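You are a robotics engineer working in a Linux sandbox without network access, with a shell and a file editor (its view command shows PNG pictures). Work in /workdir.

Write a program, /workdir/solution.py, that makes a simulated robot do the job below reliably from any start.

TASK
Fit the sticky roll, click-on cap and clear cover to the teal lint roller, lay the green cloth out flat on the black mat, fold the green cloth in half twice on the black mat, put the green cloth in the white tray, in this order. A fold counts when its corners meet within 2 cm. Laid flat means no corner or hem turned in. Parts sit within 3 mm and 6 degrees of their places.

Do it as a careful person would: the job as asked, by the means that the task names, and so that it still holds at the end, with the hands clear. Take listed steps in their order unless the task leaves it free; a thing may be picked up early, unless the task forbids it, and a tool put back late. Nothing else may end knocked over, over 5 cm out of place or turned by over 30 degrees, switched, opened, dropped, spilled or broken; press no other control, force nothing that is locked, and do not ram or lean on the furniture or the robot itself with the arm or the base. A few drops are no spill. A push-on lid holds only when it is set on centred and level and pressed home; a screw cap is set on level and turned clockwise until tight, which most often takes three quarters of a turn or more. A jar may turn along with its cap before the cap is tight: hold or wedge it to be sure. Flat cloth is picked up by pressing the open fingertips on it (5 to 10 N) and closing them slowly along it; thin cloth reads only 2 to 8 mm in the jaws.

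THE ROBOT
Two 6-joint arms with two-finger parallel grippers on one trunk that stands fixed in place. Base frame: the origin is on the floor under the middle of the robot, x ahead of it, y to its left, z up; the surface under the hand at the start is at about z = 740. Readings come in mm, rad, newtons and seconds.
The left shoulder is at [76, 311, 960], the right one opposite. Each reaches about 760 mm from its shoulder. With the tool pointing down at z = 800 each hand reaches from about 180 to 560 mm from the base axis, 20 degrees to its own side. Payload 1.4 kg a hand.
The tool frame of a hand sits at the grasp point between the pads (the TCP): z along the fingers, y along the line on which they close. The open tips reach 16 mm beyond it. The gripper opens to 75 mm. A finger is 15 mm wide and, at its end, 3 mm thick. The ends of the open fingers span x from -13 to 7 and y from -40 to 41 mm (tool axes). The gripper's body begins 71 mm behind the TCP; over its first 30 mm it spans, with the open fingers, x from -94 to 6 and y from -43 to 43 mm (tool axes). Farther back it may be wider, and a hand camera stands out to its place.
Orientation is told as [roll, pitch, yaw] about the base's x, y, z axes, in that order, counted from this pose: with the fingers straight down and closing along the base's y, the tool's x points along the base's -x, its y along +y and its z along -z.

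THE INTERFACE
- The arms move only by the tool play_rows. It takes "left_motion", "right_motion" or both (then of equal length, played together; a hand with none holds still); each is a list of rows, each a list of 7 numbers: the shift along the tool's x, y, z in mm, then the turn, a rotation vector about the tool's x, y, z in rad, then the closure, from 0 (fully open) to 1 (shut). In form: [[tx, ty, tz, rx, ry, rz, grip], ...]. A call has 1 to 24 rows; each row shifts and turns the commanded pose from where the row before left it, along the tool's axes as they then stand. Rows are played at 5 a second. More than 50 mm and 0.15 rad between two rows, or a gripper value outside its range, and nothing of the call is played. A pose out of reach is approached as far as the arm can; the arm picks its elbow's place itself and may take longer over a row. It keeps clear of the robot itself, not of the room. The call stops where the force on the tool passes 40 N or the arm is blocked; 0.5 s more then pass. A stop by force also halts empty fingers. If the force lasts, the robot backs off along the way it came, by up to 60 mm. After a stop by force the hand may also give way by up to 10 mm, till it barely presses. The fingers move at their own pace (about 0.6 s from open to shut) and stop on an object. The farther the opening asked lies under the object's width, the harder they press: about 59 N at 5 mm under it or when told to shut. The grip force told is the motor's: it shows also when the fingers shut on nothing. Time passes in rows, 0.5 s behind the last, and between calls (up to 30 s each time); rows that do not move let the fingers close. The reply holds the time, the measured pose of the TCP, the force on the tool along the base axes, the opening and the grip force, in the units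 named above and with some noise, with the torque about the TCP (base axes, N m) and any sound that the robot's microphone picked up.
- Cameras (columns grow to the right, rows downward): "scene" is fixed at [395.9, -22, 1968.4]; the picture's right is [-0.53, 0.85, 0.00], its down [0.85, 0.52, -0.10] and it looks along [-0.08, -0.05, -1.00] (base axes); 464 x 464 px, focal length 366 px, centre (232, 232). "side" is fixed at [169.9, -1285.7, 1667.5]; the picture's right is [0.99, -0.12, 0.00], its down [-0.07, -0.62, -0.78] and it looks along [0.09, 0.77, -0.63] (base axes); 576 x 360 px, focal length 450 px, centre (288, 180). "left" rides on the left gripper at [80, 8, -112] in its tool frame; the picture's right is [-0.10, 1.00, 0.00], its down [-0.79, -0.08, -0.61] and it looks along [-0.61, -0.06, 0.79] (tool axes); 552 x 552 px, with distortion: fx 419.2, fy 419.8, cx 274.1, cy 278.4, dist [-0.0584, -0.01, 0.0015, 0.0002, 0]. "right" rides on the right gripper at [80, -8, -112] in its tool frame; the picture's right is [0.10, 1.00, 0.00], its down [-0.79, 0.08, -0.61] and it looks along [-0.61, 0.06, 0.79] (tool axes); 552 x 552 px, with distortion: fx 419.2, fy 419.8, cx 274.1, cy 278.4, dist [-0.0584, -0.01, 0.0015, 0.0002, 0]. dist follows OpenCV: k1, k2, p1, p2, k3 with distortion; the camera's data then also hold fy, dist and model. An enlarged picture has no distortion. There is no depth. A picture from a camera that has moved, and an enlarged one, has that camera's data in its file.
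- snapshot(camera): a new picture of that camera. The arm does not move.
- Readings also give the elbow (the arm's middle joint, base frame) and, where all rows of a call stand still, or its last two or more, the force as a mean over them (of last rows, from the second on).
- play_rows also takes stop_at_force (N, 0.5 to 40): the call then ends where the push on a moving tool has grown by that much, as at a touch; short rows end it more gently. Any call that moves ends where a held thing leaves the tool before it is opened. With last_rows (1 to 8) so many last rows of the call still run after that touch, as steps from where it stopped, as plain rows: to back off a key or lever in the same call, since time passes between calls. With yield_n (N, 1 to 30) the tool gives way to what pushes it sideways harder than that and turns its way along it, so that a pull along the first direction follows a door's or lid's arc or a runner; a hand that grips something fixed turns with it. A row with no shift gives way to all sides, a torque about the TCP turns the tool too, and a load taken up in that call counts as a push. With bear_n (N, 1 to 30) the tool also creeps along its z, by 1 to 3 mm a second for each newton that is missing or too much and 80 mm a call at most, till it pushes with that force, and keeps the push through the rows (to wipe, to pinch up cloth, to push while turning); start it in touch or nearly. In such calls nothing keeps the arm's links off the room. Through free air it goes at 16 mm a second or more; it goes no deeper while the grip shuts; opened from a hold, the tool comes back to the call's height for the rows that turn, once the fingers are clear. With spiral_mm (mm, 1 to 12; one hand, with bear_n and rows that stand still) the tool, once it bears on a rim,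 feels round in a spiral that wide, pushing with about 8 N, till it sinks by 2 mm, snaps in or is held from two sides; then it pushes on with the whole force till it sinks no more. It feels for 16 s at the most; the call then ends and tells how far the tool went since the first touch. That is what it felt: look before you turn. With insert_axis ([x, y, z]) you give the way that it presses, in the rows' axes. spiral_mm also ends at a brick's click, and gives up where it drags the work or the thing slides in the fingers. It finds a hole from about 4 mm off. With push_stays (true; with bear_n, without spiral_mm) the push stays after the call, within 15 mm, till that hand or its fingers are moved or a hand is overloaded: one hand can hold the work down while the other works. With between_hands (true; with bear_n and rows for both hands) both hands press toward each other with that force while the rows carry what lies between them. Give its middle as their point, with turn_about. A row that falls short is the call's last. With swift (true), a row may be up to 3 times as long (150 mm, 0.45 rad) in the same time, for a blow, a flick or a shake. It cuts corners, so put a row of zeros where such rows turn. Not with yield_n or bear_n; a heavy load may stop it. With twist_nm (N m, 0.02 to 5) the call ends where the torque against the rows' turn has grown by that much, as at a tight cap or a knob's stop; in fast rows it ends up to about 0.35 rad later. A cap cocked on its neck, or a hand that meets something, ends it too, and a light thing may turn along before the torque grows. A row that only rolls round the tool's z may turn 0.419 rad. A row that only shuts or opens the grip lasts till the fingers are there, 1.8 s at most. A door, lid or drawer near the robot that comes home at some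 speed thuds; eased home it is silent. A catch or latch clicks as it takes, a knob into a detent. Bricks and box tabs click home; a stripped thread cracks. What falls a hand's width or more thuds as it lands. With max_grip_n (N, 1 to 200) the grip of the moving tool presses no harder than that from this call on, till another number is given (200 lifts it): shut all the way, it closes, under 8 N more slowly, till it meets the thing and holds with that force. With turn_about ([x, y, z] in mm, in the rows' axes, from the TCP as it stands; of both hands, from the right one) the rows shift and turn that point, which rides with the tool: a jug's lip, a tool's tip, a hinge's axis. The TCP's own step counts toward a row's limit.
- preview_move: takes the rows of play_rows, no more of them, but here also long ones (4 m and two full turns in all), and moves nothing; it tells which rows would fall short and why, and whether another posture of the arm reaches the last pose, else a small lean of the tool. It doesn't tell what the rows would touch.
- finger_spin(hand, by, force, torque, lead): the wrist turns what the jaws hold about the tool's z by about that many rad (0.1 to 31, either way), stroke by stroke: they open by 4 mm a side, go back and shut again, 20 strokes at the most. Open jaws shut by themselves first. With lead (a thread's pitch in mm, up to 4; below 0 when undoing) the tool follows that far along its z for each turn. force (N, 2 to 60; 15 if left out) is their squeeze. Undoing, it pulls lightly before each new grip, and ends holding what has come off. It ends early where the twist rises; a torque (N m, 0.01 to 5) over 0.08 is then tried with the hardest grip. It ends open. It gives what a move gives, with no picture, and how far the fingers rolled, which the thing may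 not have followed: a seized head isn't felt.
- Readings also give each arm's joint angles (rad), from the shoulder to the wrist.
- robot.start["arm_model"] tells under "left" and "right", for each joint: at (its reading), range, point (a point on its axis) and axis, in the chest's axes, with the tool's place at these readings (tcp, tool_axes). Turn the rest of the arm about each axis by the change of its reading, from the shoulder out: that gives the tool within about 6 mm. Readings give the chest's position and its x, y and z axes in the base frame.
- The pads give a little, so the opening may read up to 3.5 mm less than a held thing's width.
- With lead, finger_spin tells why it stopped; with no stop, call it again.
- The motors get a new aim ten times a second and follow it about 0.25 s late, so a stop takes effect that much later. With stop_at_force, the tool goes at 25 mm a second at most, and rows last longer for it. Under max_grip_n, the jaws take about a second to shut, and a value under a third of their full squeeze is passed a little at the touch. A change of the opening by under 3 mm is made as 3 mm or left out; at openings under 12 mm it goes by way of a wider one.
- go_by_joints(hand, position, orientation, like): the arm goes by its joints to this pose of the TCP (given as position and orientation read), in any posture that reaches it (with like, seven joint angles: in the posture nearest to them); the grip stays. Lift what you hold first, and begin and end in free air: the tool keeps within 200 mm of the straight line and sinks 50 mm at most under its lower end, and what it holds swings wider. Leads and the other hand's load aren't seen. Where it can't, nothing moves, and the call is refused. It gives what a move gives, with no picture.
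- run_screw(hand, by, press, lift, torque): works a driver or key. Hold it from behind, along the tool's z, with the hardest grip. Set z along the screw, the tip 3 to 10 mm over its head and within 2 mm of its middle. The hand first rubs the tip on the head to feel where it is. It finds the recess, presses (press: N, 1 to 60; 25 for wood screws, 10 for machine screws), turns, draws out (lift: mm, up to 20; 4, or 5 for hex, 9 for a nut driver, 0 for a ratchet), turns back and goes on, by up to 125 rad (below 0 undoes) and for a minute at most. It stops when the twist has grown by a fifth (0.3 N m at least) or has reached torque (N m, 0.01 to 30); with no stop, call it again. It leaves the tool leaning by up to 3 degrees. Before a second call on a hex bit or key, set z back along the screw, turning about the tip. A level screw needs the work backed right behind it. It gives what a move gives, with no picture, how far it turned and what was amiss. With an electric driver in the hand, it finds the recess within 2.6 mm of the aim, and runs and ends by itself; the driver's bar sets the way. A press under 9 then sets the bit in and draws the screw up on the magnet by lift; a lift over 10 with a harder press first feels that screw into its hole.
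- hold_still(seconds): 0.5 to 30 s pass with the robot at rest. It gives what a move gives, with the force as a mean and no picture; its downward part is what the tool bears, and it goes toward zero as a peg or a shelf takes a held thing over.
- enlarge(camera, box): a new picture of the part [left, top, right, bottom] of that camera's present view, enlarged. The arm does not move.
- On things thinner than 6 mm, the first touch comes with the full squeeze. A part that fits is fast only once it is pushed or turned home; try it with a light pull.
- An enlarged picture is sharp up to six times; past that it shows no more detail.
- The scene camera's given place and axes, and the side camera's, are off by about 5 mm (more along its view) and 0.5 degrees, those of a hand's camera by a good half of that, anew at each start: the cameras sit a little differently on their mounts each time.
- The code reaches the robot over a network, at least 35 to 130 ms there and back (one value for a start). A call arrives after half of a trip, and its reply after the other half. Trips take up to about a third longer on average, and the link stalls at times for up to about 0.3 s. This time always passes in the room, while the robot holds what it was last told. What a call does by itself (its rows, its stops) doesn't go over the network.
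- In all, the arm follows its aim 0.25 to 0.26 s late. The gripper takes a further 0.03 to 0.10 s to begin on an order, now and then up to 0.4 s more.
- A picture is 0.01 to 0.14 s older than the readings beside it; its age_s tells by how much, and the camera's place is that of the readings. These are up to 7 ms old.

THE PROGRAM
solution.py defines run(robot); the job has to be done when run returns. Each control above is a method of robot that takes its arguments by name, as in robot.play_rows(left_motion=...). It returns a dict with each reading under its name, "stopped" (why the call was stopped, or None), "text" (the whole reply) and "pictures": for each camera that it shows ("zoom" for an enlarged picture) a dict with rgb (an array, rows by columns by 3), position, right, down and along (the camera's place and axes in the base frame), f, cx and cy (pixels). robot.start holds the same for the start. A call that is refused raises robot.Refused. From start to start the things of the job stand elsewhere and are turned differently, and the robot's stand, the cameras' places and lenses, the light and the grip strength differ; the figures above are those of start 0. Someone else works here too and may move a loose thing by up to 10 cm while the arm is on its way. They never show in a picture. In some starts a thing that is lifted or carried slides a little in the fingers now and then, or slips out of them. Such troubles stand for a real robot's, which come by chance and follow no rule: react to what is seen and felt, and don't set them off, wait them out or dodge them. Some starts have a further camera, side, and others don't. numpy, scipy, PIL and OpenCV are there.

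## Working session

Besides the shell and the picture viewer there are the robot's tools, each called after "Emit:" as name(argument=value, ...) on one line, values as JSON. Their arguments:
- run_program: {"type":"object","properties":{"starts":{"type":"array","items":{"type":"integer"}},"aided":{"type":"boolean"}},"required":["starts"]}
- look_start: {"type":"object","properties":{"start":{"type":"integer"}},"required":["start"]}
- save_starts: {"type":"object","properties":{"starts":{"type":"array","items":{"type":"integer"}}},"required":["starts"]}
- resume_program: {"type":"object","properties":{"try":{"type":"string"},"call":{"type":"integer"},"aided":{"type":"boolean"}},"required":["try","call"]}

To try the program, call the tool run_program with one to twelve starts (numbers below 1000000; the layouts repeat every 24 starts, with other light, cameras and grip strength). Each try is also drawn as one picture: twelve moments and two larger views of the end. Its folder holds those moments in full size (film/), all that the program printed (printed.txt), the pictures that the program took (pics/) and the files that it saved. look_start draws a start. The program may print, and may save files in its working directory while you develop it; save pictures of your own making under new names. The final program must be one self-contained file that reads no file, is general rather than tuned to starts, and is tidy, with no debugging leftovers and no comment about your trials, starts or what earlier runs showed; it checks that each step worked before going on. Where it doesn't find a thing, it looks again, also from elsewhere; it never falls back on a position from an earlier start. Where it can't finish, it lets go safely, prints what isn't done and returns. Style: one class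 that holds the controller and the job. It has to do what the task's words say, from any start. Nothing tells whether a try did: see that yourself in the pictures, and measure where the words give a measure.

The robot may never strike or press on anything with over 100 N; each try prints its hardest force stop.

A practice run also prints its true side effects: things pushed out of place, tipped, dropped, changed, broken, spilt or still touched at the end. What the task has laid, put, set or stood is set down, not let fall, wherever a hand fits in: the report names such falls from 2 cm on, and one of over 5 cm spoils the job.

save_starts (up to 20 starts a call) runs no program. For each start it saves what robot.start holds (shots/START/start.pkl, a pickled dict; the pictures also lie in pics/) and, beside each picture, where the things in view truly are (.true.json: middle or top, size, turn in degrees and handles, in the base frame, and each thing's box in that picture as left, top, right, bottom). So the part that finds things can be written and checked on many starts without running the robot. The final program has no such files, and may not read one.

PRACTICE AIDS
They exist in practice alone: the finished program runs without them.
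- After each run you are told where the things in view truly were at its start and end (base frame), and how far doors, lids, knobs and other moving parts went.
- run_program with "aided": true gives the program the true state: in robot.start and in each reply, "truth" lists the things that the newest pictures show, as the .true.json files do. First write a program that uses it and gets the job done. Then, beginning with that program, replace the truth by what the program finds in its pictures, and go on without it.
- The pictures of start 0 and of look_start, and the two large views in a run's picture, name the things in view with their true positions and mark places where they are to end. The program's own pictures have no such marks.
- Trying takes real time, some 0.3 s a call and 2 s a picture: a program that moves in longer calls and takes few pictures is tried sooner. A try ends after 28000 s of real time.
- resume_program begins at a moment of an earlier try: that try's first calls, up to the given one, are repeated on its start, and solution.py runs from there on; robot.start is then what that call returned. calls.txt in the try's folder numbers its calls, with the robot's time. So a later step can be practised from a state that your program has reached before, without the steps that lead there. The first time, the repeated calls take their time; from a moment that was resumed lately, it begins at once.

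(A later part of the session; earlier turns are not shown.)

```bash
cd /workdir; cat src/c_ctrl.py; cat dev/e3.py dev/tr_cl.py dev/dbg.py
```

```text
class Job:
    """Drives the two arms, and does the job with them."""

    def __init__(self, robot):
        self.robot = robot
        self.reading = robot.start
        self.random = np.random.default_rng(0)
        self.lens = robot.start["pictures"]
        self.given_mount = {hand: np.linalg.inv(self.read_pose(hand)) @ camera_pose(self.lens[hand])
                            for hand in HANDS}
        self.joint_error = {hand: np.zeros(6) for hand in HANDS}
        self.base = {hand: np.eye(4) for hand in HANDS}
        self.camera_error = {camera: np.zeros(6) for camera in HANDS + ("scene",)}
        self.aim = {hand: self.read_joints(hand) for hand in HANDS}
        self.goal = dict(self.aim)
        self.heading = {hand: np.zeros(6) for hand in HANDS}
        self.grip = {hand: 0.0 for hand in HANDS}
        self.load = {hand: np.zeros((0, 4)) for hand in HANDS}
        self.cast = {camera: np.median(chroma(lens["rgb"]), axis=(0, 1)) for camera, lens in self.lens.items()}
        self.mat = None
        self.obstacles = {}
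        self.places = {}
        self.fitted = []
        self.held, self.hold = None, None
        self.tray = None
        self.eye = None  # from where the cloth was last seen
        self.tried = []  # where it was last held

    # ------------------------------------------------------------ readings

    def read_pose(self, hand):
        rotation = Rotation.from_euler("xyz", self.reading[hand + "_orientation"]).as_matrix()
        return make_pose(self.reading[hand + "_position"], rotation @ TOOL_DOWN)

    def read_joints(self, hand):
        return inverse(hand, self.read_pose(hand))

    def link_joints(self, hand, read):
        """Joint angles behind the gears, which sag and trail the motors' last movement."""
        return read + sag(hand, read) - MOTOR_PLAY * np.tanh((self.aim[hand] - read) / deg(0.1))

    def true_joints(self, hand):
        return self.link_joints(hand, self.read_joints(hand)) + self.joint_error[hand]

    def pose_at(self, hand, joints):
        return self.base[hand] @ forward(hand, joints)

    def joints_for(self, hand, poses):
        return inverse(hand, np.linalg.inv(self.base[hand]) @ poses)

    def pose(self, hand):
        return self.pose_at(hand, self.true_joints(hand))

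    def goal_pose(self, hand):
        return self.pose_at(hand, self.goal[hand])

    def width(self, hand):
        return self.reading[hand + "_gripper_width"]

    def force(self, hand):
        return np.array(self.reading.get(hand + "_mean force", self.reading[hand + "_force"]))

    # ------------------------------------------------------------ motion

    def play(self, aims, grips=None, **options):
        """Send the motors through the given joint aims. Returns why the robot stopped, or None."""
        paths = {hand: np.vstack([self.aim[hand], path]) for hand, path in aims.items()}
        sizes = [self.row_sizes(hand, path, 47.0, 0.14) for hand, path in paths.items()]
        cuts = np.ceil(np.max(sizes, axis=0) + 1e-6).astype(int)
        times = np.concatenate([[0.0]] + [i + np.arange(1, n + 1) / n for i, n in enumerate(cuts)])
        rows = {}
        for hand, path in paths.items():
            closure = np.append(self.grip[hand], np.broadcast_to((grips or {}).get(hand, self.grip[hand]), len(cuts)))
            paths[hand] = np.column_stack([np.interp(times, np.arange(len(path)), column)
                                           for column in np.column_stack([path, closure]).T])
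            poses = forward(hand, paths[hand][:, :6])
            steps = np.linalg.inv(poses[:-1]) @ poses[1:]
            rows[hand] = np.column_stack([steps[:, :3, 3], Rotation.from_matrix(steps[:, :3, :3]).as_rotvec(),
                                          paths[hand][1:, 6]])
        for chunk in np.array_split(np.arange(len(times) - 1), (len(times) + 22) // 24):
            motions = {hand + "_motion": rows[hand][chunk].tolist() for hand in rows}
            try:
                self.reading = self.robot.play_rows(**motions, **options)
            except self.robot.Refused as refusal:
                raise Trouble("a move was refused: %s" % refusal) from refusal
            for hand, path in paths.items():
                self.aim[hand], self.grip[hand] = path[chunk[-1] + 1, :6], float(path[chunk[-1] + 1, 6])
            stopped = self.reading["stopped"] or ("out of reach" in self.reading["text"] and "out of reach")
            if stopped:
                for hand in paths:
                    self.take_up(hand)
                return stopped
        return None

    @staticmethod
    def row_sizes(hand, path, shift, rotation):
        """The size of each step of a joint path, in units of the given shift or rotation."""
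        poses = forward(hand, path)
        steps = np.linalg.inv(poses[:-1]) @ poses[1:]
        return np.maximum(np.linalg.norm(steps[:, :3, 3], axis=1) / shift,
                          Rotation.from_matrix(steps[:, :3, :3]).magnitude() / rotation)

    def take_up(self, hand):
        """Aim the motors where the arm stands, so that the aim is known again."""
        aim = self.read_joints(hand)
        try:
            self.reading = self.robot.go_by_joints(hand=hand, position=list(self.reading[hand + "_position"]),
                                                   orientation=list(self.reading[hand + "_orientation"]))
        except self.robot.Refused:
            pass
        self.aim[hand], self.heading[hand] = aim, np.zeros(6)
        self.goal[hand] = self.true_joints(hand)

    def motor_aims(self, hand, path, push=None):
        """Aims that take the soft joints through true angles, pushing with a force at the TCP."""
        aims = path - self.joint_error[hand] - sag(hand, path)
        for aim, step in zip(aims, np.diff(np.vstack([self.goal[hand], path]), axis=0)):
            self.heading[hand] = np.clip(self.heading[hand] + step / deg(0.15), -1, 1)
            aim += (FRICTION_LAG + MOTOR_PLAY) * self.heading[hand]
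        self.goal[hand] = path[-1]
        if push is not None:
            aims += np.sum(jacobian(hand, path) * np.asarray(push)[..., None, :], axis=-1) / STIFFNESS
        return aims

    def follow(self, paths, speed=220.0, ease=2, grips=None, **options):
        """Move along joint paths with equally many points, easing in and out over some rows."""
        paths = {hand: np.vstack([self.goal[hand], path]) for hand, path in paths.items()}
        sizes = [self.row_sizes(hand, path, 0.2 * speed, min(0.13, speed / 900)) for hand, path in paths.items()]
        way = np.append(0.0, np.cumsum(np.max(sizes, axis=0) + 1e-6))
        count = int(np.ceil(way[-1])) + ease
        pace = np.minimum(np.minimum(np.arange(1, count + 1) / ease, np.arange(count, 0, -1) / (ease + 1)), 1.0)
        stations = np.cumsum(pace) / pace.sum() * way[-1]
        aims = {}
        for hand, path in paths.items():
            aims[hand] = self.motor_aims(hand, np.column_stack([np.interp(stations, way, c) for c in path.T]))
        return self.play(aims, grips, **options)

    def line_path(self, hand, poses, start=None, count=12):
        """Joint angles along straight lines through the given poses."""
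        corners = [self.goal_pose(hand) if start is None else start] + list(poses)
        fractions = np.linspace(0, 1, count + 1)[1:]
        return self.joints_for(hand, np.concatenate([blend(a, b, fractions) for a, b in zip(corners, corners[1:])]))

    def glide(self, hand, *poses, speed=120.0, **options):
        """Move one hand along straight lines."""
        path = self.line_path(hand, poses)
        if self.joint_room(path).min() < -0.06:
            raise Trouble("a place is out of reach")
        return self.follow({hand: path}, speed, **options)

    def step(self, hand, pose):
        """Move one hand a short way, in a single row."""
        return self.play({hand: self.motor_aims(hand, self.joints_for(hand, pose[None]))})

    def push_down(self, hand, forces):
        """Push down where the hand stands, with one force after the other."""
        path = np.tile(self.goal[hand], (len(forces), 1))
        return self.play({hand: self.motor_aims(hand, path, -np.outer(forces, UP))})

    def settle(self, hand, pose, tolerance):
        """Make up for what friction leaves the hand short of a pose."""
        for _ in range(3):
            miss = pose[:3, 3] - self.pose(hand)[:3, 3]
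            if not tolerance < np.linalg.norm(miss) < 8.0:
                return
            self.step(hand, shifted(self.goal_pose(hand), 0.8 * miss))

    def set_grip(self, hand, width, rows=3, **options):
        closures = np.linspace(self.grip[hand], 1.0 - width / OPENING, rows + 1)[1:]
        return self.play({hand: [self.aim[hand]] * rows}, {hand: closures}, **options)

    # ------------------------------------------------------------ planning

    @staticmethod
    def joint_room(joints):
        return np.minimum(joints - JOINT_LOW, JOINT_HIGH - joints).min(axis=-1)

    def spheres(self, hand, joints, width=None, load=None):
        width = self.width(hand) if width is None else width
        load = self.load[hand] if load is None else load
        centres, radii = arm_spheres(hand, joints, np.vstack([hand_spheres(width), load]))
        return transform(self.base[hand], centres), radii

    def clearance(self, hand, joints, ignore=(), width=None, load=None):
        """The least distance of arm, gripper and load from the room, for each set of joint angles."""
        centres, radii = self.spheres(hand, joints, width, load)
        x, y, z = np.moveaxis(centres, -1, 0)
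        gaps = [np.maximum(np.maximum(x - 165.0, z - 895.0), np.abs(y) - 440.0), np.hypot(x + 90.0, y) - 70.0]
        gaps.append(z - TABLE + 30.0 * (radii < 10.0) * ("table" in ignore))
        if self.mat is not None:
            beyond_mat = self.mat[0] + MAT_SIZE[0] / 2 + 25.0 + 0.6 * (z - TABLE) - x
            gaps.append(np.maximum(0.85 * beyond_mat, np.abs(y - self.mat[1]) - MAT_SIZE[1] / 2 + 20.0))
            gaps += [self.mat[0] + TABLE_HIGH[0] + 40.0 - x, self.mat[1] + TABLE_HIGH[1] + 40.0 - y]
        for name, columns in self.obstacles.items():
            for column_x, column_y, radius, top in () if name in ignore else columns:
                aside, above = np.hypot(x - column_x, y - column_y) - radius, z - top
                gaps.append(np.where((aside > 0) & (above > 0), np.hypot(aside, above), np.maximum(aside, above)))
        least = (np.min(gaps, axis=0) - radii).min(axis=-1)
        if "arm" in ignore:
            return least
        return np.minimum(least, self.arms_apart(hand, joints, self.goal[OTHER[hand]], width, load))

    def arms_apart(self, hand, joints, other_joints, width=None, load=None):
        centres, radii = self.spheres(hand, joints, width, load)
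        others, other_radii = self.spheres(OTHER[hand], other_joints, width)
        squares = (np.sum(centres ** 2, axis=-1)[..., None] + np.sum(others ** 2, axis=-1)[..., None, :]
                   - 2 * centres @ np.swapaxes(others, -1, -2))
        return np.min(np.sqrt(np.maximum(squares, 0)) - radii[:, None] - other_radii, axis=(-1, -2))

    def route(self, hand, goal, margin, ignore):
        """A short joint path to the goal that keeps clear of everything."""
        def between(a, b):
            return np.linspace(a, b, int(np.abs((b - a) * [6, 6, 5, 3, 2, 2]).max() * 6) + 3)

        start = self.goal[hand]
        ends = self.clearance(hand, np.array([start, goal]), ignore)

        def clear(a, b):
            path = between(a, b)
            near = [gap - 3.0 + 60.0 * np.abs(path - end).max(axis=1) for gap, end in zip(ends, (start, goal))]
            return np.all(self.clearance(hand, path, ignore) >= np.minimum(margin, np.min(near, axis=0)))

        def length(corners):
            return np.linalg.norm(np.diff(corners, axis=0) * [3, 3, 2, 1, 1, 0.7], axis=1).sum()

        def lifted(joints):
            pose = forward(hand, joints)
            rises = inverse(hand, shifted(pose, np.outer([0, 50, 110, 180], UP)))
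            drawn = joints + np.outer([0.2, 0.4, 0.6], [0, -1, 0, 0.4, 0, 0])
            jogs = joints + self.random.normal(size=(25, 6)) * [0.25, 0.35, 0.3, 0.4, 0.3, 0.5]
            stops = np.vstack([rises, drawn, jogs])
            return [joints] + [stop for stop in stops[1:] if self.joint_room(stop) > 0 and clear(joints, stop)]

        if clear(start, goal):
            return between(start, goal)
        for _ in range(4):
            ways = sorted(([start, a, b, goal] for b in lifted(goal) for a in lifted(start)[:12]), key=length)
            for corners in ways[:150]:
                if clear(corners[1], corners[2]):
                    return np.vstack([between(a, b) for a, b in zip(corners, corners[1:])])
        raise Trouble("no clear way for the %s arm" % hand)

    def travel(self, hand, pose, margin=25.0, ignore=(), speed=220.0):
        """Take a hand to a pose through free air."""
        stopped = self.follow({hand: self.route(hand, self.joints_for(hand, pose), margin, ignore)}, speed)
        if stopped:
            raise Trouble("the %s arm was stopped on its way: %s" % (hand, stopped))

    def travel_together(self, poses, margin=25.0):
        """Take the hands to their poses: both at once where they stay apart, else one after the other."""
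        if len(poses) == 2:
            paths = {hand: resampled(self.route(hand, self.joints_for(hand, pose), margin, ("arm",)), 50)
                     for hand, pose in poses.items()}
            apart = self.arms_apart("left", paths["left"], paths["right"])
            if apart.min() > min(margin + 15.0, apart[0] - 2.0, apart[-1] - 2.0):
                if self.follow(paths):
                    raise Trouble("the arms were stopped on their way")
                return
        for hand, pose in poses.items():
            self.travel(hand, pose, margin)

    @staticmethod
    def park_pose(hand):
        yaw = SIDE[hand] * deg(80)
        return tool_pose(arm_base(hand) + turn(2, yaw) @ [270.0, 0.0, 75.0], yaw, deg(25))

    def park(self, *hands):
        """Take the arms out of the scene camera's view of the table."""
        self.travel_together({hand: self.park_pose(hand) for hand in hands or HANDS
                              if np.abs(self.goal[hand] - self.joints_for(hand, self.park_pose(hand))).max() > 0.1})

    # ------------------------------------------------------------ cameras

    def placed(self, view):
        """The view with its camera's true pose, as far as the errors of arm and mount are known."""
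        camera = view["camera"]
        correction = small_pose(self.camera_error[camera])
        if camera == "scene":
            return dict(view, pose=view["given"] @ correction)
        tool = self.pose_at(camera, view["joints"] + self.joint_error[camera])
        mount = self.given_mount[camera] @ correction
        return dict(view, tool=tool, mount=mount, pose=tool @ mount)

    def plain_view(self, camera):
        """The geometry of a camera's whole picture, without taking one."""
        lens = self.lens[camera]
        view = dict(camera=camera, rgb=lens["rgb"], f=lens["f"], centre=np.array([lens["cx"], lens["cy"]]),
                    given=camera_pose(lens), cast=self.cast[camera])
        if camera in HANDS:
            view["joints"] = self.link_joints(camera, self.read_joints(camera))
        return self.placed(view)

    def look(self, camera, points=None):
        """A new picture without distortion, enlarged to the given points if there are any."""
        view = self.plain_view(camera)
        size = view["rgb"].shape[0]
        corner, side = np.zeros(2), size
        if points is not None:
            pixels = np.clip(project(view, points), 0, size)
            side = np.clip(np.ptp(pixels, axis=0).max(), size / 6, size)
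            corner = np.clip((pixels.min(axis=0) + pixels.max(axis=0) - side) / 2, 0, size - side)
        box = [int(value) for value in np.append(corner, corner + side)]
        picture = self.robot.enlarge(camera=camera, box=box)["pictures"]["zoom"]
        view.update(rgb=picture["rgb"], f=picture["f"], centre=np.array([picture["cx"], picture["cy"]]))
        if camera in HANDS:
            read = inverse(camera, camera_pose(picture) @ np.linalg.inv(self.given_mount[camera]))
            view["joints"] = self.link_joints(camera, read)
        view = self.placed(view)
        view["mask"] = self.covered(view)
        return view

    def covered(self, view):
        """The pixels in which the robot may hide the table."""
        mask = np.zeros(view["rgb"].shape[:2], np.uint8)
        for hand in HANDS:
            if hand == view["camera"]:
                mask |= gripper_mask(view, self.width(hand))
                continue
            centres, radii = self.spheres(hand, self.true_joints(hand), load=np.zeros((0, 4)))
            depths = (centres - view["pose"][:3, 3]) @ view["pose"][:3, 2]
            for pixel, radius, depth in zip(project(view, centres), radii, depths):
                if depth > 60.0:
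                    cv2.circle(mask, tuple(pixel.astype(int).tolist()), int(view["f"] * (radius + 8) / depth), 1, -1)
        return mask

    # ------------------------------------------------------------ calibration

    def find_mat(self, view):
        """Place and turn (x, y, yaw) of the large dark rectangle on the table, or None."""
        low, step = np.array([150.0, -750.0]), 3.0
        grey = cv2.GaussianBlur(plan_image(view, low, (950, 750), TABLE, step).max(axis=2), (5, 5), 0)
        best = None
        for level in np.percentile(grey[grey > 0], np.arange(10, 55, 5)):
            dark = cv2.morphologyEx(((grey > 0) & (grey < level)).astype(np.uint8), cv2.MORPH_OPEN, np.ones((9, 9)))
            for patch in blobs(dark, 0.6 * MAT_SIZE.prod() / step ** 2):
                corners = cv2.boxPoints(cv2.minAreaRect(np.argwhere(patch).astype(np.float32))) * step + low
                sides = sorted(np.diff(corners[:3], axis=0), key=np.linalg.norm)
                misfit = np.abs(np.linalg.norm(sides, axis=1) - MAT_SIZE).sum()
                if misfit < 60.0 and (best is None or misfit < best[0]):
                    best = misfit, np.append(corners.mean(axis=0), np.arctan(sides[0][1] / (sides[0][0] + 1e-9)))
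        return None if best is None else best[1]

    def calibration_poses(self, hand, count):
        """Widely differing postures in which the hand's camera sees a corner of the mat."""
        view = self.plain_view(hand)
        mask, outline = gripper_mask(view, OPENING), mat_outline(self.mat)[0]
        tries = 2500
        targets = outline[40 * self.random.integers(4, size=tries)] + self.random.normal(size=(tries, 3)) * [50, 50, 0]
        turned = tool_pose(np.zeros(3), *deg(self.random.uniform([-110, -25, -22], [110, 45, 22], (tries, 3))).T)
        cameras = turned @ view["mount"]
        sight = unit(cameras[:, :3, 2] - 0.2 * cameras[:, :3, 1])
        poses = shifted(turned, targets - sight * self.random.uniform(200, 480, (tries, 1)) - cameras[:, :3, 3])
        joints = inverse(hand, poses)
        outside = np.linalg.norm(poses[:, :2, 3] - arm_base(hand)[:2], axis=1) > 170.0
        joints = joints[(self.joint_room(joints) > 0.12) & (sight[:, 2] < -0.45) & outside]
        joints = joints[self.clearance(hand, joints) > 55.0]
        seen = [in_sight(mask, project(view, outline, pose @ view["mount"]), 30).reshape(4, -1).sum(axis=1)
                for pose in forward(hand, joints)]
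        joints = joints[np.sort(seen, axis=1)[:, -2] >= 7]
        chosen, scale = [joints[0]], [1.5, 1.5, 1.5, 1.0, 1.5, 0.6]
        while len(chosen) < count:
            apart = np.linalg.norm((joints[:, None] - np.array(chosen)) * scale, axis=-1).min(axis=1)
            chosen.append(joints[apart.argmax()])
        tour = [self.goal[hand]]
        while chosen:
            tour.append(chosen.pop(int(np.linalg.norm(np.array(chosen) - tour[-1], axis=1).argmin())))
        return forward(hand, np.array(tour[1:]))

    def fit_calibration(self, views):
        """Fit the errors of arms and cameras, and the mat's place, to the edges of mat and fingers.

        Returns for each view the share of its edge points that fit.
        """
        arm_spread = np.concatenate([deg([0.8, 0.4, 0.4, 3, 3, 4]), [8, 3, 3], deg([0.3, 0.4, 0.01]),
                                     [2.5, 2.5, 2.5], deg([0.3, 0.3, 0.3])])
        arm_usual = np.zeros(18)
        arm_usual[[8, 10]] = -2.5, deg(-0.9)
        spread = np.concatenate([arm_spread, arm_spread, [4, 4, 8], deg([0.4, 0.4, 0.4]), [30, 30, 0.05]])
        usual = np.concatenate([arm_usual, arm_usual, np.zeros(6), self.mat])
        own = [[i for i, view in enumerate(views) if view["camera"] == hand] for hand in HANDS]
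        greys = [brightness(view) for view in views]
        finger_greys = [np.mean([greys[i] for i in indices], axis=0) for indices in own]
        greys = [np.where(view["mask"] > 0, np.nan, grey) for view, grey in zip(views, greys)]
        fingers = finger_outline(OPENING)

        def adopt(scaled):
            values = usual + scaled * spread
            for hand, errors in zip(HANDS, values[:36].reshape(2, 3, 6)):
                self.joint_error[hand], self.camera_error[hand] = errors[0], errors[2]
                self.base[hand] = base_error(hand, errors[1])
            self.camera_error["scene"], self.mat = values[36:42], values[42:]
            placed, outline = [self.placed(view) for view in views], mat_outline(self.mat)
            mounted = [dict(placed[indices[0]], pose=placed[indices[0]]["mount"]) for indices in own]
            return [(view, outline) for view in placed] + [(view, fingers) for view in mounted]

        def misfits(scaled):
            return [np.sum((project(view, outline[0][found]) - places[found]) * normals[found], axis=1)
                    for (view, outline), (places, normals, found) in zip(adopt(scaled), edges)]

        scaled = np.zeros(len(spread))
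        for reach, noise in ((70, 12.0), (30, 5.0), (12, 2.0), (6, 1.5)):
            edges = []
            for index, ((view, outline), grey) in enumerate(zip(adopt(scaled), greys + finger_greys)):
                pixels, normals = outward_normals(view, *outline)
                limits = (reach, 0.25) if index < len(views) else (min(reach, 14), 0.15, 0.8)
                places, found = rising_edges(grey, pixels, normals, *limits)
                edges.append((places, normals, found))
            scaled = robust_fit(lambda x: np.concatenate(misfits(x)) / noise, scaled)
        shares = [np.mean(np.abs(misfit) < 2.5) if len(misfit) > 8 else 0.0 for misfit in misfits(scaled)]
        self.goal = {hand: self.true_joints(hand) for hand in HANDS}
        return shares

    def calibrate(self):
        """Learn where hands and cameras truly are, from pictures of the mat's edges."""
        views = [self.look("scene", mat_outline(self.mat)[0] * [1.05, 1.05, 1])]
        for _ in range(3):
            for hand in HANDS:
                for pose in self.calibration_poses(hand, 12):
                    self.travel(hand, pose, margin=45.0)
                    views.append(self.look(hand))
                self.park(hand)
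            if np.median(self.fit_calibration(views)) > 0.75:
                return views
        raise Trouble("the cameras could not be calibrated")

def close_up(j,c):
    side(j,'s',[*c.mean(0),745],40)
@guarded
def run(j):
    c,_=quadrangle(j.see_cloth(),j.eye)
    try: c=j.first_fold(c)
    except Trouble as t: log(t); c,_=quadrangle(j.see_cloth(),j.eye,(3,5,12,5))
    close_up(j,c)
    try: c=j.second_fold(c)
    except Trouble as t: log(t); c,_=quadrangle(j.see_cloth(),j.eye,(4,5,16,16))
    close_up(j,c); j.stow(c);  side(j,'st',[*j.tray[:2],745],40)
def tipof(j,h): return fingertips(j.pose(h))
def ori(j,h): P=j.pose(h); return np.degrees([direction(-P[:3,0]),np.arccos(-P[2,2])]).round().astype(int).tolist()
def ii(x): return np.round(x).astype(int).tolist()
def cl(j):
    t=j.robot.T.get('green cloth')
    return '' if t is None or 'black mat' not in j.robot.T else f"{ii(mine(j,t['own_corners']))} open {t['lies_open']} top {t['top_z']:.0f}"
def side(j,tag,p,half=60):
    if 'side' not in j.lens: return
    L=j.lens['side']; u=project(dict(pose=camera_pose(L),f=L['f'],centre=np.array([L['cx'],L['cy']])),np.array(p,float))
    r=j.robot.enlarge(camera='side',box=[int(u[0]-half*1.6),int(u[1]-half),int(u[0]+half*1.6),int(u[1]+half)]); VIEWS.append(dict(camera='side',rgb=r['pictures']['zoom']['rgb'],tag=f'{j.robot.n} {tag}'))
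def save_data(j): dump('data',dict(state=state(j),v=VIEWS))
def seen(j,o):
    VIEWS.pop(-2); c,m=quadrangle(o,j.eye); say(j,f'SEE A={area(o)/1e3:.1f} sides {ii(side_lengths(c))} stray {m:.1f}',cl(j)); save_data(j)
    checkpoint(j,'see%d'%j.robot.n)
def pinched(j,r,p,*a,**k):
    say(j,' pinch',j.stack[-1:],[(h[0],j.width(h),ii(tipof(j,h)),ori(j,h)) for h in p],cl(j))
    [v for v in VIEWS if v['camera']=='scene'][-1].setdefault('marks',[]).extend(fingertips(j.pose_at(h,q[0])) for h,q in p.items())
trace('see_cloth',seen); trace('pinch',pinched)
trace('carry',lambda j,r,p,a,b,s: say(j,'  carry',b,[(j.width(h),ii(tipof(j,h))) for h in p],cl(j)) if 'spread' not in j.stack or b in (7,11) else 0)
trace('farthest_cloth',lambda j,r,h,*a: say(j,'  farthest',h,r))
trace('release',lambda j,r,*a: say(j,' released',cl(j)))
trace('see_tray',lambda j,r: say(j,'tray',j.tray[:2]-j.mat[:2],np.degrees(j.tray[2])))
trace('land',lambda j,r,p,t: say(j,' targets',{h:ii(x) for h,x in t.items()}))
trace('put_cloth_down',lambda j,r: say(j,'PUT DOWN'))
for n in ('draw_out','lay_out'): trace(n)
trace('spread',lambda j,r: (say(j,'FLAT',ii(r)),checkpoint(j,'flat',c=r)))
trace('first_fold',lambda j,r,*a: (say(j,'FOLD1',ii(side_lengths(r))),checkpoint(j,'f1',c=r)))
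trace('second_fold',lambda j,r,*a: (say(j,'FOLD2',ii(side_lengths(r))),checkpoint(j,'f2',c=r)))
trace('stow',lambda j,r,*a: say(j,'STOWED'))
_print=print
def print(*a,**k):
    _print(*a,**k)
    if not k: log('!!',*a)
def glimpse(j,tag):
    j.robot.enlarge(camera='scene',box=[0,0,464,464]); say(j,'   '+tag,cl(j))
trace('set_grips',lambda j,r,*a,**k: say(j,'   opened',cl(j)) if j.stack[-1:]==['smooth_out'] else 0)
trace('smooth_out',lambda j,r,*a: say(j,' smoothed',cl(j))); trace('pat',lambda j,r,*a: say(j,' patted',cl(j)))


# ---- development only
import pickle, time, traceback
np.set_printoptions(precision=1, suppress=True, linewidth=200)
class Spy:
    def __init__(s, robot): s.r=robot; s.start=robot.start; s.Refused=robot.Refused; s.n=0; s.truth=robot.start.get('truth'); s.T={t['name']:t for t in s.truth or []}
    def __getattr__(s, name):
        def call(**k):
            s.n+=1
            try: r=getattr(s.r,name)(**k)
            except s.Refused as e: log(f'  #{s.n} {name} REFUSED',e); raise
            for t in r.get('truth') or []: s.T[t['name']]=t
            odd=[l for l in r['text'].split('\n') if not l.startswith(('stops so far','left_','right_','chest','time','taken','left joints allow','right joints allow')) and 'f, cx and cy' not in l]
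            if odd: log(f'  #{s.n} {name} t={r.get("time")}:',' | '.join(odd)[:330])
            return r
        return call
def dump(name,x): pickle.dump(x,open(name+'.pkl','wb'))
def slim(v): return {k:x for k,x in v.items()}
def state(j): return {k:v for k,v in j.__dict__.items() if k not in ('robot','reading','lens')}
def true_obstacles(j):
    T=j.robot.T; o={}
    for n,r,top in [('teal lint roller',34,925),('sticky roll',24,840),('clear cover',28,860),('click-on cap',21,753),('green cloth',120,810)]:
        if n in T: o[n]=[(*T[n]['centre'][:2],r,top)]
    return o
def checkpoint(j,tag,**extra):
    lens={k:dict(v,rgb=v['rgb'].shape) for k,v in j.lens.items()}
    dump('ck_'+tag,dict(state=state(j),lens=lens,n=j.robot.n,T=j.robot.T,extra=extra,reading={k:v for k,v in j.reading.items() if k!='pictures'})); tag.startswith("see") or log("checkpoint",tag,"at call",j.robot.n)
def restore(robot):
    import base64,zlib
    C=pickle.loads(zlib.decompress(base64.b64decode(RESUME))); j=Job.__new__(Job); j.__dict__.update(C['state']); j.robot=Spy(robot); j.robot.n=C['n']; j.robot.T={**C['T'],**j.robot.T}; j.reading=C['reading']
    j.lens={k:dict(v,rgb=np.zeros(v['rgb'],np.uint8)) for k,v in C['lens'].items()}; j.extra=C['extra']; j.stack=[]; [j.__dict__.setdefault(k,v) for k,v in dict(tray=None,eye=None,tried=[]).items()]; return j
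def begin(robot):
    if RESUME: return restore(robot)
    j=Job(Spy(robot)); j.prepare(); checkpoint(j,'cal'); return j
def mine(j,p):
    m=np.array(j.robot.T['black mat']['top']); return (np.array(p)-m)@turn(2,j.mat[2]).T+[j.mat[0],j.mat[1],740]
NAMES={'roller':'teal lint roller','roll':'sticky roll','cap':'click-on cap','cover':'clear cover','cloth':'green cloth'}
VIEWS=[]; T0=time.time(); LOG=open('log.txt','w')
def log(*a): print(*a,file=LOG,flush=True)
def trace(name,post=None):
    f=getattr(Job,name)
    def g(self,*a,**k):
        self.stack=getattr(self,'stack',[])+[name]
        try: r=f(self,*a,**k)
        finally: self.stack=self.stack[:-1]
        if post: post(self,r,*a,**k)
        return r
    setattr(Job,name,g)
def keep(j,v,*a):
    if 'calibrate' in j.stack: return
    v['tag']=f"{j.robot.n} {'/'.join(j.stack[-2:])}"; VIEWS.append(dict(v,truth=dict(j.robot.T),held=j.held,hold=j.hold,fitted=list(j.fitted),places=dict(j.places),width=j.width('left')))
def say(j,*a): log(f"#{j.robot.n} t={j.reading['time']:.0f} r={time.time()-T0:.0f}",*a)
trace('look',keep); trace('calibrate')
def guarded(f):
    def run(robot):
        j=None
        try: j=begin(robot); f(j)
        except Exception: traceback.print_exc(limit=-3); log(traceback.format_exc())
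        if j: dump('data',dict(state=state(j),v=VIEWS))
    return run
```

Emit:
resume_program(try="034_start23", call=225, aided=true)

```text
start 23: the program ran to its end; ended at 535 s after 75 calls; force stops 0; side effects: none; picture: runs/035_start23/film.png
truly, at the start (base frame, mm): teal lint roller middle [520.0, 164.0, 832.0], turned 179.0 degrees; sticky roll middle [571.0, 309.0, 790.0], turned 5.0 degrees; clear cover middle [745.0, 131.0, 800.0], turned 163.0 degrees; click-on cap middle [568.0, 239.0, 746.0], turned 3.0 degrees; green cloth middle [377.0, 240.0, 762.0], its own corners [[288.0, 275.0, 742.0], [375.0, 197.0, 742.0], [309.0, 183.0, 761.0], [475.0, 364.0, 745.0]], 23% lying open; black mat top [525.0, -155.0, 740.0], turned -90.0 degrees; cloth tray top [435.0, -535.0, 744.0], turned -90.0 degrees
truly, at the end (base frame, mm): teal lint roller middle [429.0, 544.0, 832.0], turned -130.0 degrees; sticky roll middle [430.0, 545.0, 864.0], turned 59.0 degrees; clear cover middle [431.0, 545.0, 874.0], turned -139.0 degrees; click-on cap middle [429.0, 544.0, 921.0], turned 48.0 degrees; green cloth middle [438.0, -544.0, 756.0], its own corners [[363.0, -622.0, 748.0], [359.0, -620.0, 751.0], [365.0, -628.0, 753.0], [361.0, -605.0, 758.0]], 25% lying open; black mat top [525.0, -155.0, 740.0], turned -90.0 degrees; cloth tray top [435.0, -535.0, 744.0], turned -90.0 degrees; white tray middle [435.0, -535.0, 752.0], turned -90.0 degrees
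```

```bash
cd /workdir; cat src/a_head.py | sed -n 1,110p; cat src/b_shape.py
```

```text
"""Assembles a lint roller, then spreads, folds and stows a cloth with two soft arms.

Lengths are in mm, angles in rad, poses are 4 x 4 matrices in the base frame.
"""
import itertools

import cv2
import numpy as np
from scipy import ndimage, optimize
from scipy.spatial.transform import Rotation

deg = np.radians
UP = np.array([0.0, 0.0, 1.0])
HANDS = ("left", "right")
SIDE = {"left": 1.0, "right": -1.0}
OTHER = {"left": "right", "right": "left"}

# The arms. Joint order: base, shoulder, elbow, wrist pitch, wrist yaw, roll.
TOOL_DOWN = np.diag([-1.0, 1.0, -1.0])
TOOL_AHEAD = np.array([[0.0, 0.0, 1.0], [0.0, 1.0, 0.0], [-1.0, 0.0, 0.0]])
LINKS = np.array([[20.0, 0, 0], [0, 0, 264.0], [245.0, 0, 60.0], [74.0, 0, 0]])
WRIST_TO_TCP = np.array([44.0, 0.0, 166.3])
JOINT_LOW = np.array([-2.4, -0.55, -1.10, -1.47, -1.45, -1.98])
JOINT_HIGH = np.array([2.4, 2.0, 1.40, 1.47, 1.45, 1.98])
STIFFNESS = np.array([75e3, 75e3, 75e3, 17e3, 17e3, 17e3])  # N mm per rad
FRICTION_LAG = deg([0.25, 0.72, 0.42, 0.35, 0.30, 0.32])
MOTOR_PLAY = deg([0.16, 0.05, 0.01, 0.02, 0.06, 0.04])  # the link trails the motor
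WEIGHT_PLAY = deg([0.0, 0.05, 0.0, 0.13, 0.08, 0.07])  # the link hangs on one flank of its gears
FLEX = deg([0.0, 0.05, 0.0, 0.25, 0.36, 0.0])  # per N m
OPENING = 75.0
TIP = 16.0
PINCH_FORCE, PAT_FORCE = 11.5, 8.0  # N, as asked of the motors; their friction takes a part
GENTLE_GRIP, FIRM_GRIP = 10.0, 28.0  # N

# Straight pieces of a finger's outline as its camera sees it: two ends and the way outward,
# each as (x, distance from the pad's face, z).
FINGER_EDGES = np.array([
    [[4.6, 0.4, 16.0], [4.6, 1.2, 16.0], [1, 0, 1]],
    [[4.0, 4.7, 12.0], [5.0, 7.4, -8.0], [0, 1, 0]],
    [[6.0, 10.1, -19.0], [6.0, 19.8, -42.0], [0, 1, 0]],
    [[-2.9, 0.0, 14.5], [-7.0, 0.0, 11.0], [0, -1, 0]],
    [[-15.9, 0.0, 1.0], [-37.2, 0.0, -32.0], [0, -1, 0]]])

TABLE = 740.0
MAT_SIZE = np.array([440.0, 490.0])
CLOTH_SIDE = 315.0
PINCH, INSET = 40.0, 14.0  # from which opening, and how far inside its edges, one layer is pinched
WIDE_PINCH, WIDE_INSET = 66.0, 23.0  # the same for two layers
CREASE = 4.0  # the length of cloth that a pinch takes up for good
SPRING = 58.0  # how far beyond the fingertips a folded end of two layers comes to lie
# Distance ahead and height of the fingertips as they lay the hanging cloth down. The way is flat
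# where the lower hem touches, so that the hem trails and is not tucked under.
LAYING = ((380, 335), (380, 300), (355, 290), (330, 280), (305, 270), (280, 255), (250, 230), (35, 17), (0, 5))
STROKE = ((0.0, 0.75), (0.45, 0.6), (0.7, 0.3), (0.75, 0.0))  # the way over a flap, in shares of its length
FINE = 4  # points of a joint path between two stations
SQUARE = np.array([[-1.0, -1.0], [1.0, -1.0], [1.0, 1.0], [-1.0, 1.0]])
TRAY_SIDE, TRAY_FLOOR, TRAY_RIM = 212.0, 4.0, 25.0
TABLE_LOW, TABLE_HIGH = np.array([-240.0, -560.0]), np.array([450.0, 900.0])  # from the mat's middle


class Trouble(Exception):
    """A step of the job could not be done."""


# ---------------------------------------------------------------- geometry

def unit(vectors):
    vectors = np.asarray(vectors, float)
    return vectors / np.maximum(np.linalg.norm(vectors, axis=-1, keepdims=True), 1e-9)


def turn(axis, angle):
    """Rotation matrices about the x, y or z axis (0, 1, 2)."""
    angle = np.asarray(angle, float)
    i, j = (axis + 1) % 3, (axis + 2) % 3
    matrix = np.zeros(angle.shape + (3, 3))
    matrix[..., axis, axis] = 1.0
    matrix[..., i, i] = matrix[..., j, j] = np.cos(angle)
    matrix[..., j, i] = np.sin(angle)
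    matrix[..., i, j] = -np.sin(angle)
    return matrix


def make_pose(position, rotation):
    position, rotation = np.asarray(position, float), np.asarray(rotation, float)
    pose = np.zeros(np.broadcast_shapes(position.shape[:-1], rotation.shape[:-2]) + (4, 4))
    pose[..., :3, :3], pose[..., :3, 3], pose[..., 3, 3] = rotation, position, 1.0
    return pose


def small_pose(shift_and_turn):
    return make_pose(shift_and_turn[..., :3], Rotation.from_rotvec(shift_and_turn[..., 3:]).as_matrix())


def tool_pose(position, yaw, tilt, roll=0.0):
    """The tool at a point, its fingers leaning by `tilt` from straight down toward `yaw`."""
    return make_pose(position, turn(2, yaw) @ turn(1, -np.asarray(tilt)) @ turn(0, roll) @ TOOL_DOWN)


def shifted(pose, shift):
    return make_pose(pose[..., :3, 3] + shift, pose[..., :3, :3])


def backed(pose, distance):
    """A tool pose drawn back along the fingers."""
    return shifted(pose, -distance * pose[..., :3, 2])


def transform(pose, points):
    return np.asarray(points, float) @ np.swapaxes(pose[..., :3, :3], -1, -2) + pose[..., None, :3, 3]


# ---------------------------------------------------------------- the cloth's outline

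def cloth_outline(view, low, high, step=1.5):
    """The outline of the cloth on the table, counterclockwise with a point each mm, or None."""
    plan = plan_image(view, low, high, TABLE + 2.0, step)
    core = tinted(plan, view["cast"], "cloth")
    if core.sum() * step ** 2 < 2000.0:
        return None
    balanced = cv2.GaussianBlur(plan.astype(np.float32), (0, 0), 0.7) / np.exp(np.insert(view["cast"], 1, 0.0))
    green = balanced[..., 1] - balanced[..., [0, 2]].max(axis=2)
    patch = blobs(ndimage.binary_dilation(core, iterations=3) & (green > 0.4 * np.median(green[core])), 1)[0]
    contour = cv2.findContours(patch.astype(np.uint8), cv2.RETR_EXTERNAL, cv2.CHAIN_APPROX_NONE)[0][0][:, 0, ::-1]
    points = ndimage.gaussian_filter1d(low + step * contour, 1.5, axis=0, mode="wrap")
    points = np.vstack([points, points[0]])[::1 if area(points) > 0 else -1]
    way = np.append(0.0, np.cumsum(np.linalg.norm(np.diff(points, axis=0), axis=1)))
    return np.column_stack([np.interp(np.arange(way[-1]), way, column) for column in points.T])


def cross(a, b):
    return a[..., 0] * b[..., 1] - a[..., 1] * b[..., 0]


def area(outline):
    return cross(outline, np.roll(outline, -1, axis=0)).sum() / 2


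def direction(vectors):
    return np.arctan2(vectors[..., 1], vectors[..., 0])


def wrapped(angles):
    return (angles + np.pi) % (2 * np.pi) - np.pi


def bends(outline, near, far):
    """By how much the outline turns left at each point, judged by the stretches before and after it."""
    before = np.roll(outline, near, axis=0) - np.roll(outline, far, axis=0)
    after = np.roll(outline, -far, axis=0) - np.roll(outline, -near, axis=0)
    return wrapped(direction(after) - direction(before))


def sharp_points(outline, least):
    """Indices of the points at which the outline turns left sharply, by at least so much."""
    bend = bends(outline, 0, 12)
    return np.flatnonzero((bend == ndimage.maximum_filter1d(bend, 25, mode="wrap")) & (bend > least))


def straight_run(outline, index, sense):
    """How far the outline goes on from a corner, forward (1) or backward (-1), till it bends off."""
    points = outline[(index + sense * np.arange(430)) % len(outline)]
    headings = direction(points[12:] - points[:-12])
    for length in range(20, 400):
        if (abs(wrapped(headings[length] - headings[length - 14])) > deg(25)
                or abs(wrapped(headings[length] - direction(points[40] - points[4]))) > deg(35)):
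            return length + 4
    return 400


def squareness(outline):
    """How much each point of the outline looks like a corner of the cloth lying flat, from 0 to 1."""
    close, wide = bends(outline, 3, 15) - deg(88), bends(outline, 4, 45) - deg(90)
    return np.exp(-(close / deg(25)) ** 2 - (wide / deg(30)) ** 2)


def inside(outline, index, depth):
    """The point that lies so far inside the outline at a corner or on an edge."""
    before, here, after = outline[(index + np.array([-35, 0, 35])) % len(outline)]
    tangents = unit([here - before, after - here])
    normals = tangents[:, ::-1] * [-1, 1]
    return here + depth * normals.sum(axis=0) / max(1.0 + normals[0] @ normals[1], 0.6)


def edge_grips(outline):
    """Pairs of points on straight stretches that begin at a square corner, as (merit, first, second).

    The points go counterclockwise. Two corners that lie a side of the cloth apart have a merit over 1.
    """
    square, sharp, grips = squareness(outline), sharp_points(outline, deg(45)), []
    for first, second in itertools.permutations(sharp, 2):
        chord = np.linalg.norm(outline[second] - outline[first])
        if abs(chord - CLOTH_SIDE) < 22.0 and (second - first) % len(outline) < 1.06 * chord:
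            merit = 2.0 * np.sqrt(square[first] * square[second]) * np.exp(-((chord - CLOTH_SIDE) / 25.0) ** 2)
            grips.append((merit, inside(outline, first, INSET), inside(outline, second, INSET)))
    for corner, sense in itertools.product(sharp, (1, -1)):
        straight = straight_run(outline, corner, sense)
        for run in np.unique(np.minimum(straight, [215, 280])) if straight > 135 else ():
            points = [inside(outline, corner, INSET), inside(outline, corner + sense * (run - 36), INSET)]
            grips.append((square[corner] * run / 320, *points[::sense]))
    return grips


def quadrangle(outline, eye, heights=(0.0, 0.0, 0.0, 0.0)):
    """The corners (near left, near right, far right, far left) of four straight sides fitted to an outline.

    `heights` tells how high over the table the near, right, far and left side are seen.
    Also returns by how much the outline strays from the sides or misses a corner.
    """
    box = cv2.boxPoints(cv2.minAreaRect(outline.astype(np.float32))).astype(float)
    box = box[np.argsort((direction(box - box.mean(axis=0)) - np.pi / 2) % (2 * np.pi))]
    ends = [np.argmax(outline @ (corner - box.mean(axis=0))) for corner in box]
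    middles, normals, lowered, stray = [], [], [], 0.0
    for start, end, height in zip(ends, np.roll(ends, -1), heights):
        side = outline[(start + np.arange((end - start) % len(outline) + 1)) % len(outline)]
        side = side + (eye[:2] - side) * height / (eye[2] - TABLE)
        inner = side[len(side) // 20:len(side) - len(side) // 20]
        middles.append(inner.mean(axis=0))
        normals.append(np.linalg.eigh((inner - middles[-1]).T @ (inner - middles[-1]))[1][:, 0])
        stray = max(stray, np.abs((inner - middles[-1]) @ normals[-1]).max())
        lowered.append(side)
    offsets, lowered = np.sum(np.multiply(middles, normals), axis=1), np.vstack(lowered)
    corners = np.array([np.linalg.lstsq([normals[i - 1], normals[i]], offsets[[i - 1, i]], rcond=None)[0] for i in range(4)])
    return corners, max(stray, np.linalg.norm(lowered[:, None] - corners, axis=2).min(axis=0).max())


def side_lengths(corners):
    return np.linalg.norm(np.roll(corners, -1, axis=0) - corners, axis=1)


def cloth_axes(corners):
    """The ways ahead and to the left along the sides of a quadrangle."""
    return unit([corners[2] + corners[3] - corners[0] - corners[1], corners[0] + corners[3] - corners[1] - corners[2]])


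def find_tray(view, low, high, step, shine):
    """Place and turn (x, y, yaw) of the tray, or None: a square of edges along a thin bright rim.

    `shine` is the weight of the rim, which shows well only in an enlarged picture.
    """
    plan = plan_image(view, low, high, TABLE + TRAY_RIM, step)
    field, grey = edge_field(plan, 1.5), np.log(plan.astype(np.float32).mean(axis=2) + 12.0)
    bright = np.tanh((cv2.GaussianBlur(grey, (0, 0), 1.0 / step) - cv2.medianBlur(grey, 5)) / 0.04)
    grid, best = np.moveaxis(np.mgrid[-144:145:step, -144:145:step], 0, -1), (0.45 - 0.35 * shine, None)
    for yaw in deg(np.arange(-44, 46, 2)):
        scores = []
        for facing in yaw + np.arange(4) * np.pi / 2:
            across, along = np.moveaxis(grid @ turn(2, facing)[:2, :2], -1, 0)
            rim = np.exp(-((across - TRAY_SIDE / 2) / (1.25 * step)) ** 2) * (np.abs(along) < 0.42 * TRAY_SIDE)
            signs = shine * bright + (1.0 - shine) * field @ [-np.cos(2 * facing), np.sin(2 * facing)]
            scores.append(cv2.filter2D(np.float32(signs), -1, np.float32(rim / rim.sum()), borderType=cv2.BORDER_CONSTANT))
        score = (np.mean(scores, axis=0) + np.min(scores, axis=0)) / 2
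        if score.max() > best[0]:
            best = score.max(), np.append(low + step * np.array(np.unravel_index(score.argmax(), score.shape)), yaw)
    return best[1]


def fold_arc(start, end, rise, last_height):
    """The way of the fingertips that turn a half of the cloth over from one point to another."""
    shares = np.array([0.0, 0.0, 0.3, 0.55, 0.85, 1.0])
    heights = np.array([0.0, 0.0, 0.33, 0.38, 0.2, 0.0]) * rise * np.linalg.norm(end - start)
    heights += TABLE + np.array([2.0, 20.0, 2.0, 2.0, 2.0, last_height])
    return np.column_stack([start + np.outer(shares, end - start), heights, shares])


def tip_pose(tips, rotation):
    """The tool with the middle between its fingertips at a point."""
    return make_pose(tips - rotation @ [1.5, 0.0, TIP], rotation)


def fingertips(pose):
    return transform(pose, [[1.5, 0.0, TIP]])[..., 0, :]
```

```bash
cd /workdir; cut -c1-260 runs/035_start23/log.txt; cat dev/folds.py; python3 dev/folds.py '035*'; cat dev/cl_view.py
```

```text
#227 t=392 r=372 SEE A=98.9 sides [310, 313, 318, 317] stray 4.3 [[317, -233, 756], [624, -240, 750], [627, 79, 742], [313, 76, 750]] open 0.99 top 756
#234 t=406 r=388  pinch ['first_fold'] [('l', 2.0, [611, 57, 739], [-75, 42]), ('r', 2.0, [602, -221, 742], [72, 38])] [[321, -235, 756], [603, -224, 762], [609, 59, 741], [326, 81, 750]] open 0.98 top 762
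#235 t=410 r=399   carry 4 [(2.0, [380, 57, 797]), (2.0, [381, -216, 796])] [[321, -235, 756], [380, -210, 812], [382, 61, 796], [326, 81, 750]] open 0.49 top 812
#236 t=410 r=400   farthest left [322.3  76.8]
#237 t=410 r=401   farthest right [ 315.1 -229.5]
   flaps [25.6 28.5] [33.1 33.5] [25.4 27. ] [ 141.7 -140.8]
#238 t=413 r=407   carry 5 [(2.0, [351, 58, 751]), (2.0, [350, -213, 752])] [[315, -232, 757], [348, -205, 767], [354, 63, 751], [325, 81, 750]] open 0.48 top 780
#241 t=415 r=413  targets {'left': [347, 65], 'right': [342, -218]}
#242 t=421 r=423    opened [[314, -233, 752], [349, -196, 766], [371, 83, 748], [321, 81, 748]] open 0.49 top 766
#245 t=426 r=432  smoothed [[309, -232, 748], [304, -214, 748], [322, 87, 755], [321, 83, 745]] open 0.5 top 763
#249 t=432 r=438 SEE A=49.1 sides [319, 152, 321, 156] stray 4.8 [[309, -232, 748], [304, -214, 748], [322, 87, 755], [321, 83, 745]] open 0.5 top 763
#249 t=432 r=438 FOLD1 [318, 152, 320, 156]
checkpoint f1 at call 249
#257 t=447 r=457  pinch ['second_fold'] [('r', 8.2, [385, 49, 742], [-1, 6])] [[308, -221, 749], [304, -203, 748], [344, 87, 770], [343, 82, 763]] open 0.46 top 773
#258 t=451 r=468   carry 4 [(5.5, [377, -142, 793])] [[308, -218, 748], [304, -200, 748], [320, -111, 815], [320, -117, 803]] open 0.26 top 819
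#259 t=451 r=469   farthest right [ 374.4 -221. ]
#260 t=453 r=475   carry 5 [(5.5, [377, -161, 758])] [[308, -218, 748], [303, -200, 749], [316, -136, 779], [318, -139, 770]] open 0.26 top 786
#261 t=454 r=478  targets {'right': [377, -163]}
#262 t=456 r=482    opened [[308, -218, 748], [303, -200, 748], [313, -205, 787], [311, -189, 775]] open 0.26 top 798
#265 t=460 r=492  smoothed [[308, -218, 747], [303, -201, 748], [308, -218, 757], [310, -194, 768]] open 0.26 top 784
#271 t=475 r=511  patted [[307, -218, 746], [301, -205, 748], [307, -219, 752], [307, -196, 757]] open 0.26 top 784
#274 t=479 r=515 SEE A=25.2 sides [165, 150, 157, 163] stray 5.8 [[307, -218, 746], [301, -205, 748], [307, -219, 752], [307, -196, 757]] open 0.26 top 784
#274 t=479 r=515 FOLD2 [163, 151, 155, 163]
checkpoint f2 at call 274
#277 t=479 r=525 tray [ -87.9 -379.8] 0.0
#283 t=502 r=548  pinch ['stow'] [('r', 9.8, [312, -184, 742], [41, 7])] [[299, -198, 764], [296, -194, 762], [298, -203, 776], [304, -188, 769]] open 0.2 top 778
#285 t=508 r=566   carry 4 [(9.4, [497, -456, 981])] [[481, -469, 1000], [477, -465, 996], [475, -472, 1012], [483, -457, 1004]] open 0.14 top 1015
#286 t=512 r=577   carry 8 [(9.0, [375, -595, 756])] [[363, -610, 778], [359, -606, 776], [360, -613, 791], [366, -598, 783]] open 0.2 top 792
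#288 t=515 r=584  released [[361, -620, 753], [357, -618, 756], [363, -626, 758], [360, -604, 762]] open 0.25 top 774
#294 t=523 r=595  patted [[360, -620, 748], [356, -618, 751], [362, -626, 753], [358, -603, 758]] open 0.25 top 774
#297 t=528 r=607 tray [ -87.9 -379.8] 0.0
#299 t=528 r=610 SEE A=23.8 sides [163, 149, 152, 157] stray 6.5 [[360, -620, 748], [356, -618, 751], [362, -626, 753], [358, -603, 758]] open 0.25 top 774
#299 t=528 r=610 STOWED
"""fold statistics from logs. usage: folds.py pattern"""
import sys,glob,re,ast,numpy as np
def corners(l):
    m=re.search(r'(\[\[[-\d, \[\]]+\]\]) open',l); return np.array(ast.literal_eval(m.group(1)),float)
for f in sorted(glob.glob('/workdir/runs/'+sys.argv[1]+'/log.txt')):
    L=open(f).read().split('\n'); mode=None
    for k,l in enumerate(L):
        m=re.search(r"pinch \['(first_fold|second_fold|stow)'\] (\[.*?\)\]) ",l)
        if m: mode=m.group(1); g=ast.literal_eval(m.group(2)); c1=corners(l); c0=last
        if ' SEE ' in l and 'open' in l:
            c=corners(l); info=re.search(r'A=.*stray [\d.]+',l).group(0); verdict=L[k+1][-24:] if '!!' in L[k+1] else 'ok'
            if mode=='first_fold':
                o=np.argsort(c0[:,0]); n=o[:2][np.argsort(-c0[o[:2],1])]; r=o[2:][np.argsort(-c0[o[2:],1])]
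                print(f[14:-8],l.split()[0],'F1 up-low',(c[r]-c[n]).astype(int).tolist(),'w',[(x[1],x[3]) for x in g],'drag',(c1[n]-c0[n])[:,:2].astype(int).tolist(),info,verdict)
            elif mode:
                d=c[:,None]-c; o=np.argsort(c0[:,1]) if mode=='second_fold' else np.arange(4)
                print(f[14:-8],l.split()[0],'F2' if mode=='second_fold' else 'ST','2D %.0f 3D %.0f'%(np.linalg.norm(d[...,:2],axis=2).max(),np.linalg.norm(d,axis=2).max()),(c[o]-[*c[:,:2].mean(0),740]).round().astype(int).tolist(),'w',g[0][1],info,verdict)
            mode=None; last=c
035_start23 #249 F1 up-low [[1, 4, 10], [-5, 18, 0]] w [(2.0, [-75, 42]), (2.0, [72, 38])] drag [[13, 5], [4, -2]] A=49.1 sides [319, 152, 321, 156] stray 4.8 ok
035_start23 #274 F2 2D 23 3D 25 [[2, -8, 6], [-4, 4, 8], [2, 14, 17], [2, -10, 12]] w 8.2 A=25.2 sides [165, 150, 157, 163] stray 5.8 ok
035_start23 #299 ST 2D 23 3D 24 [[1, -3, 8], [-3, -1, 11], [3, -9, 13], [-1, 14, 18]] w 9.8 A=23.8 sides [163, 149, 152, 157] stray 6.5 ok
from off import *
def area_y(j,v): return at_height(v,np.array([232.,232.]),742)[1]-j.mat[1]
def plan_of(j,v,low=None,size=(520,760),step=1.5,T=None):
    low=j.mat[:2]+[-260,-300 if area_y(j,v)>-300 else -520] if low is None else low
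    p=np.clip(plan_image(v,low,low+size,742,step)*1.3,0,255).astype(np.uint8)
    px=lambda q:((np.asarray(q)[...,:2]-low)/step)[...,::-1]
    return p,px
def draw(j,v,**k):
    p,px=plan_of(j,v,**k); o=cloth_outline(v,j.mat[:2]+TABLE_LOW,j.mat[:2]+TABLE_HIGH); txt=v['tag']
    if o is not None:
        mark(p,px(o[::6]),(255,255,255),0); idx=sharp_points(o,deg(25)); txt+=f' A={area(o)/1e3:.1f}'
        for i in idx: mark(p,px(o[i]),(0,255,255),2)
    if 'green cloth' in v.get('truth',{}):
        t=v['truth']['green cloth']; txt+=f" open {t['lies_open']}"
        for c in tomine(j,v['truth'],t['own_corners']): mark(p,px(c),(255,0,0) if c[2]<744 else (255,160,0),2)
    for q in v.get('marks',[]): mark(p,px(q),(255,0,255),3)
    p=p[::-1,::-1].copy(); H,W=p.shape[:2]
    if o is not None:
        for i in idx:
            u=px(o[i]); cv2.putText(p,f'{np.degrees(bends(o,4,16)[i]):.0f}/{np.degrees(bends(o,4,50)[i]):.0f}',(int(W-u[0])+3,int(H-u[1])-3),0,.35,(0,255,255))
    cv2.putText(p,txt,(4,14),0,.45,(255,255,0)); return p
if __name__=='__main__':
    ims=[]
    for s,f in runs(sys.argv[1]+'/data.pkl'):
        D=pickle.load(open(f,'rb')); j=offline(D,s)
        for v in D['v']:
            if len(sys.argv)>3 and not any(a in v['tag'] for a in sys.argv[3:]): continue
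            if v['camera']=='scene' and 'pose' in v: v.setdefault('cast',np.zeros(2)); ims.append(draw(j,v))
            else: im=v['rgb'] if 'pose' not in v else v['rgb'][::-1,::-1]; im=cv2.resize(np.clip(im*1.3,0,255).astype(np.uint8),(347,347) if "pose" in v else (507,317),interpolation=cv2.INTER_AREA); cv2.putText(im,v['tag'],(4,14),0,.45,(255,255,0)); ims.append(im)
    tile('dev/t.png',ims,int(sys.argv[2]))
```

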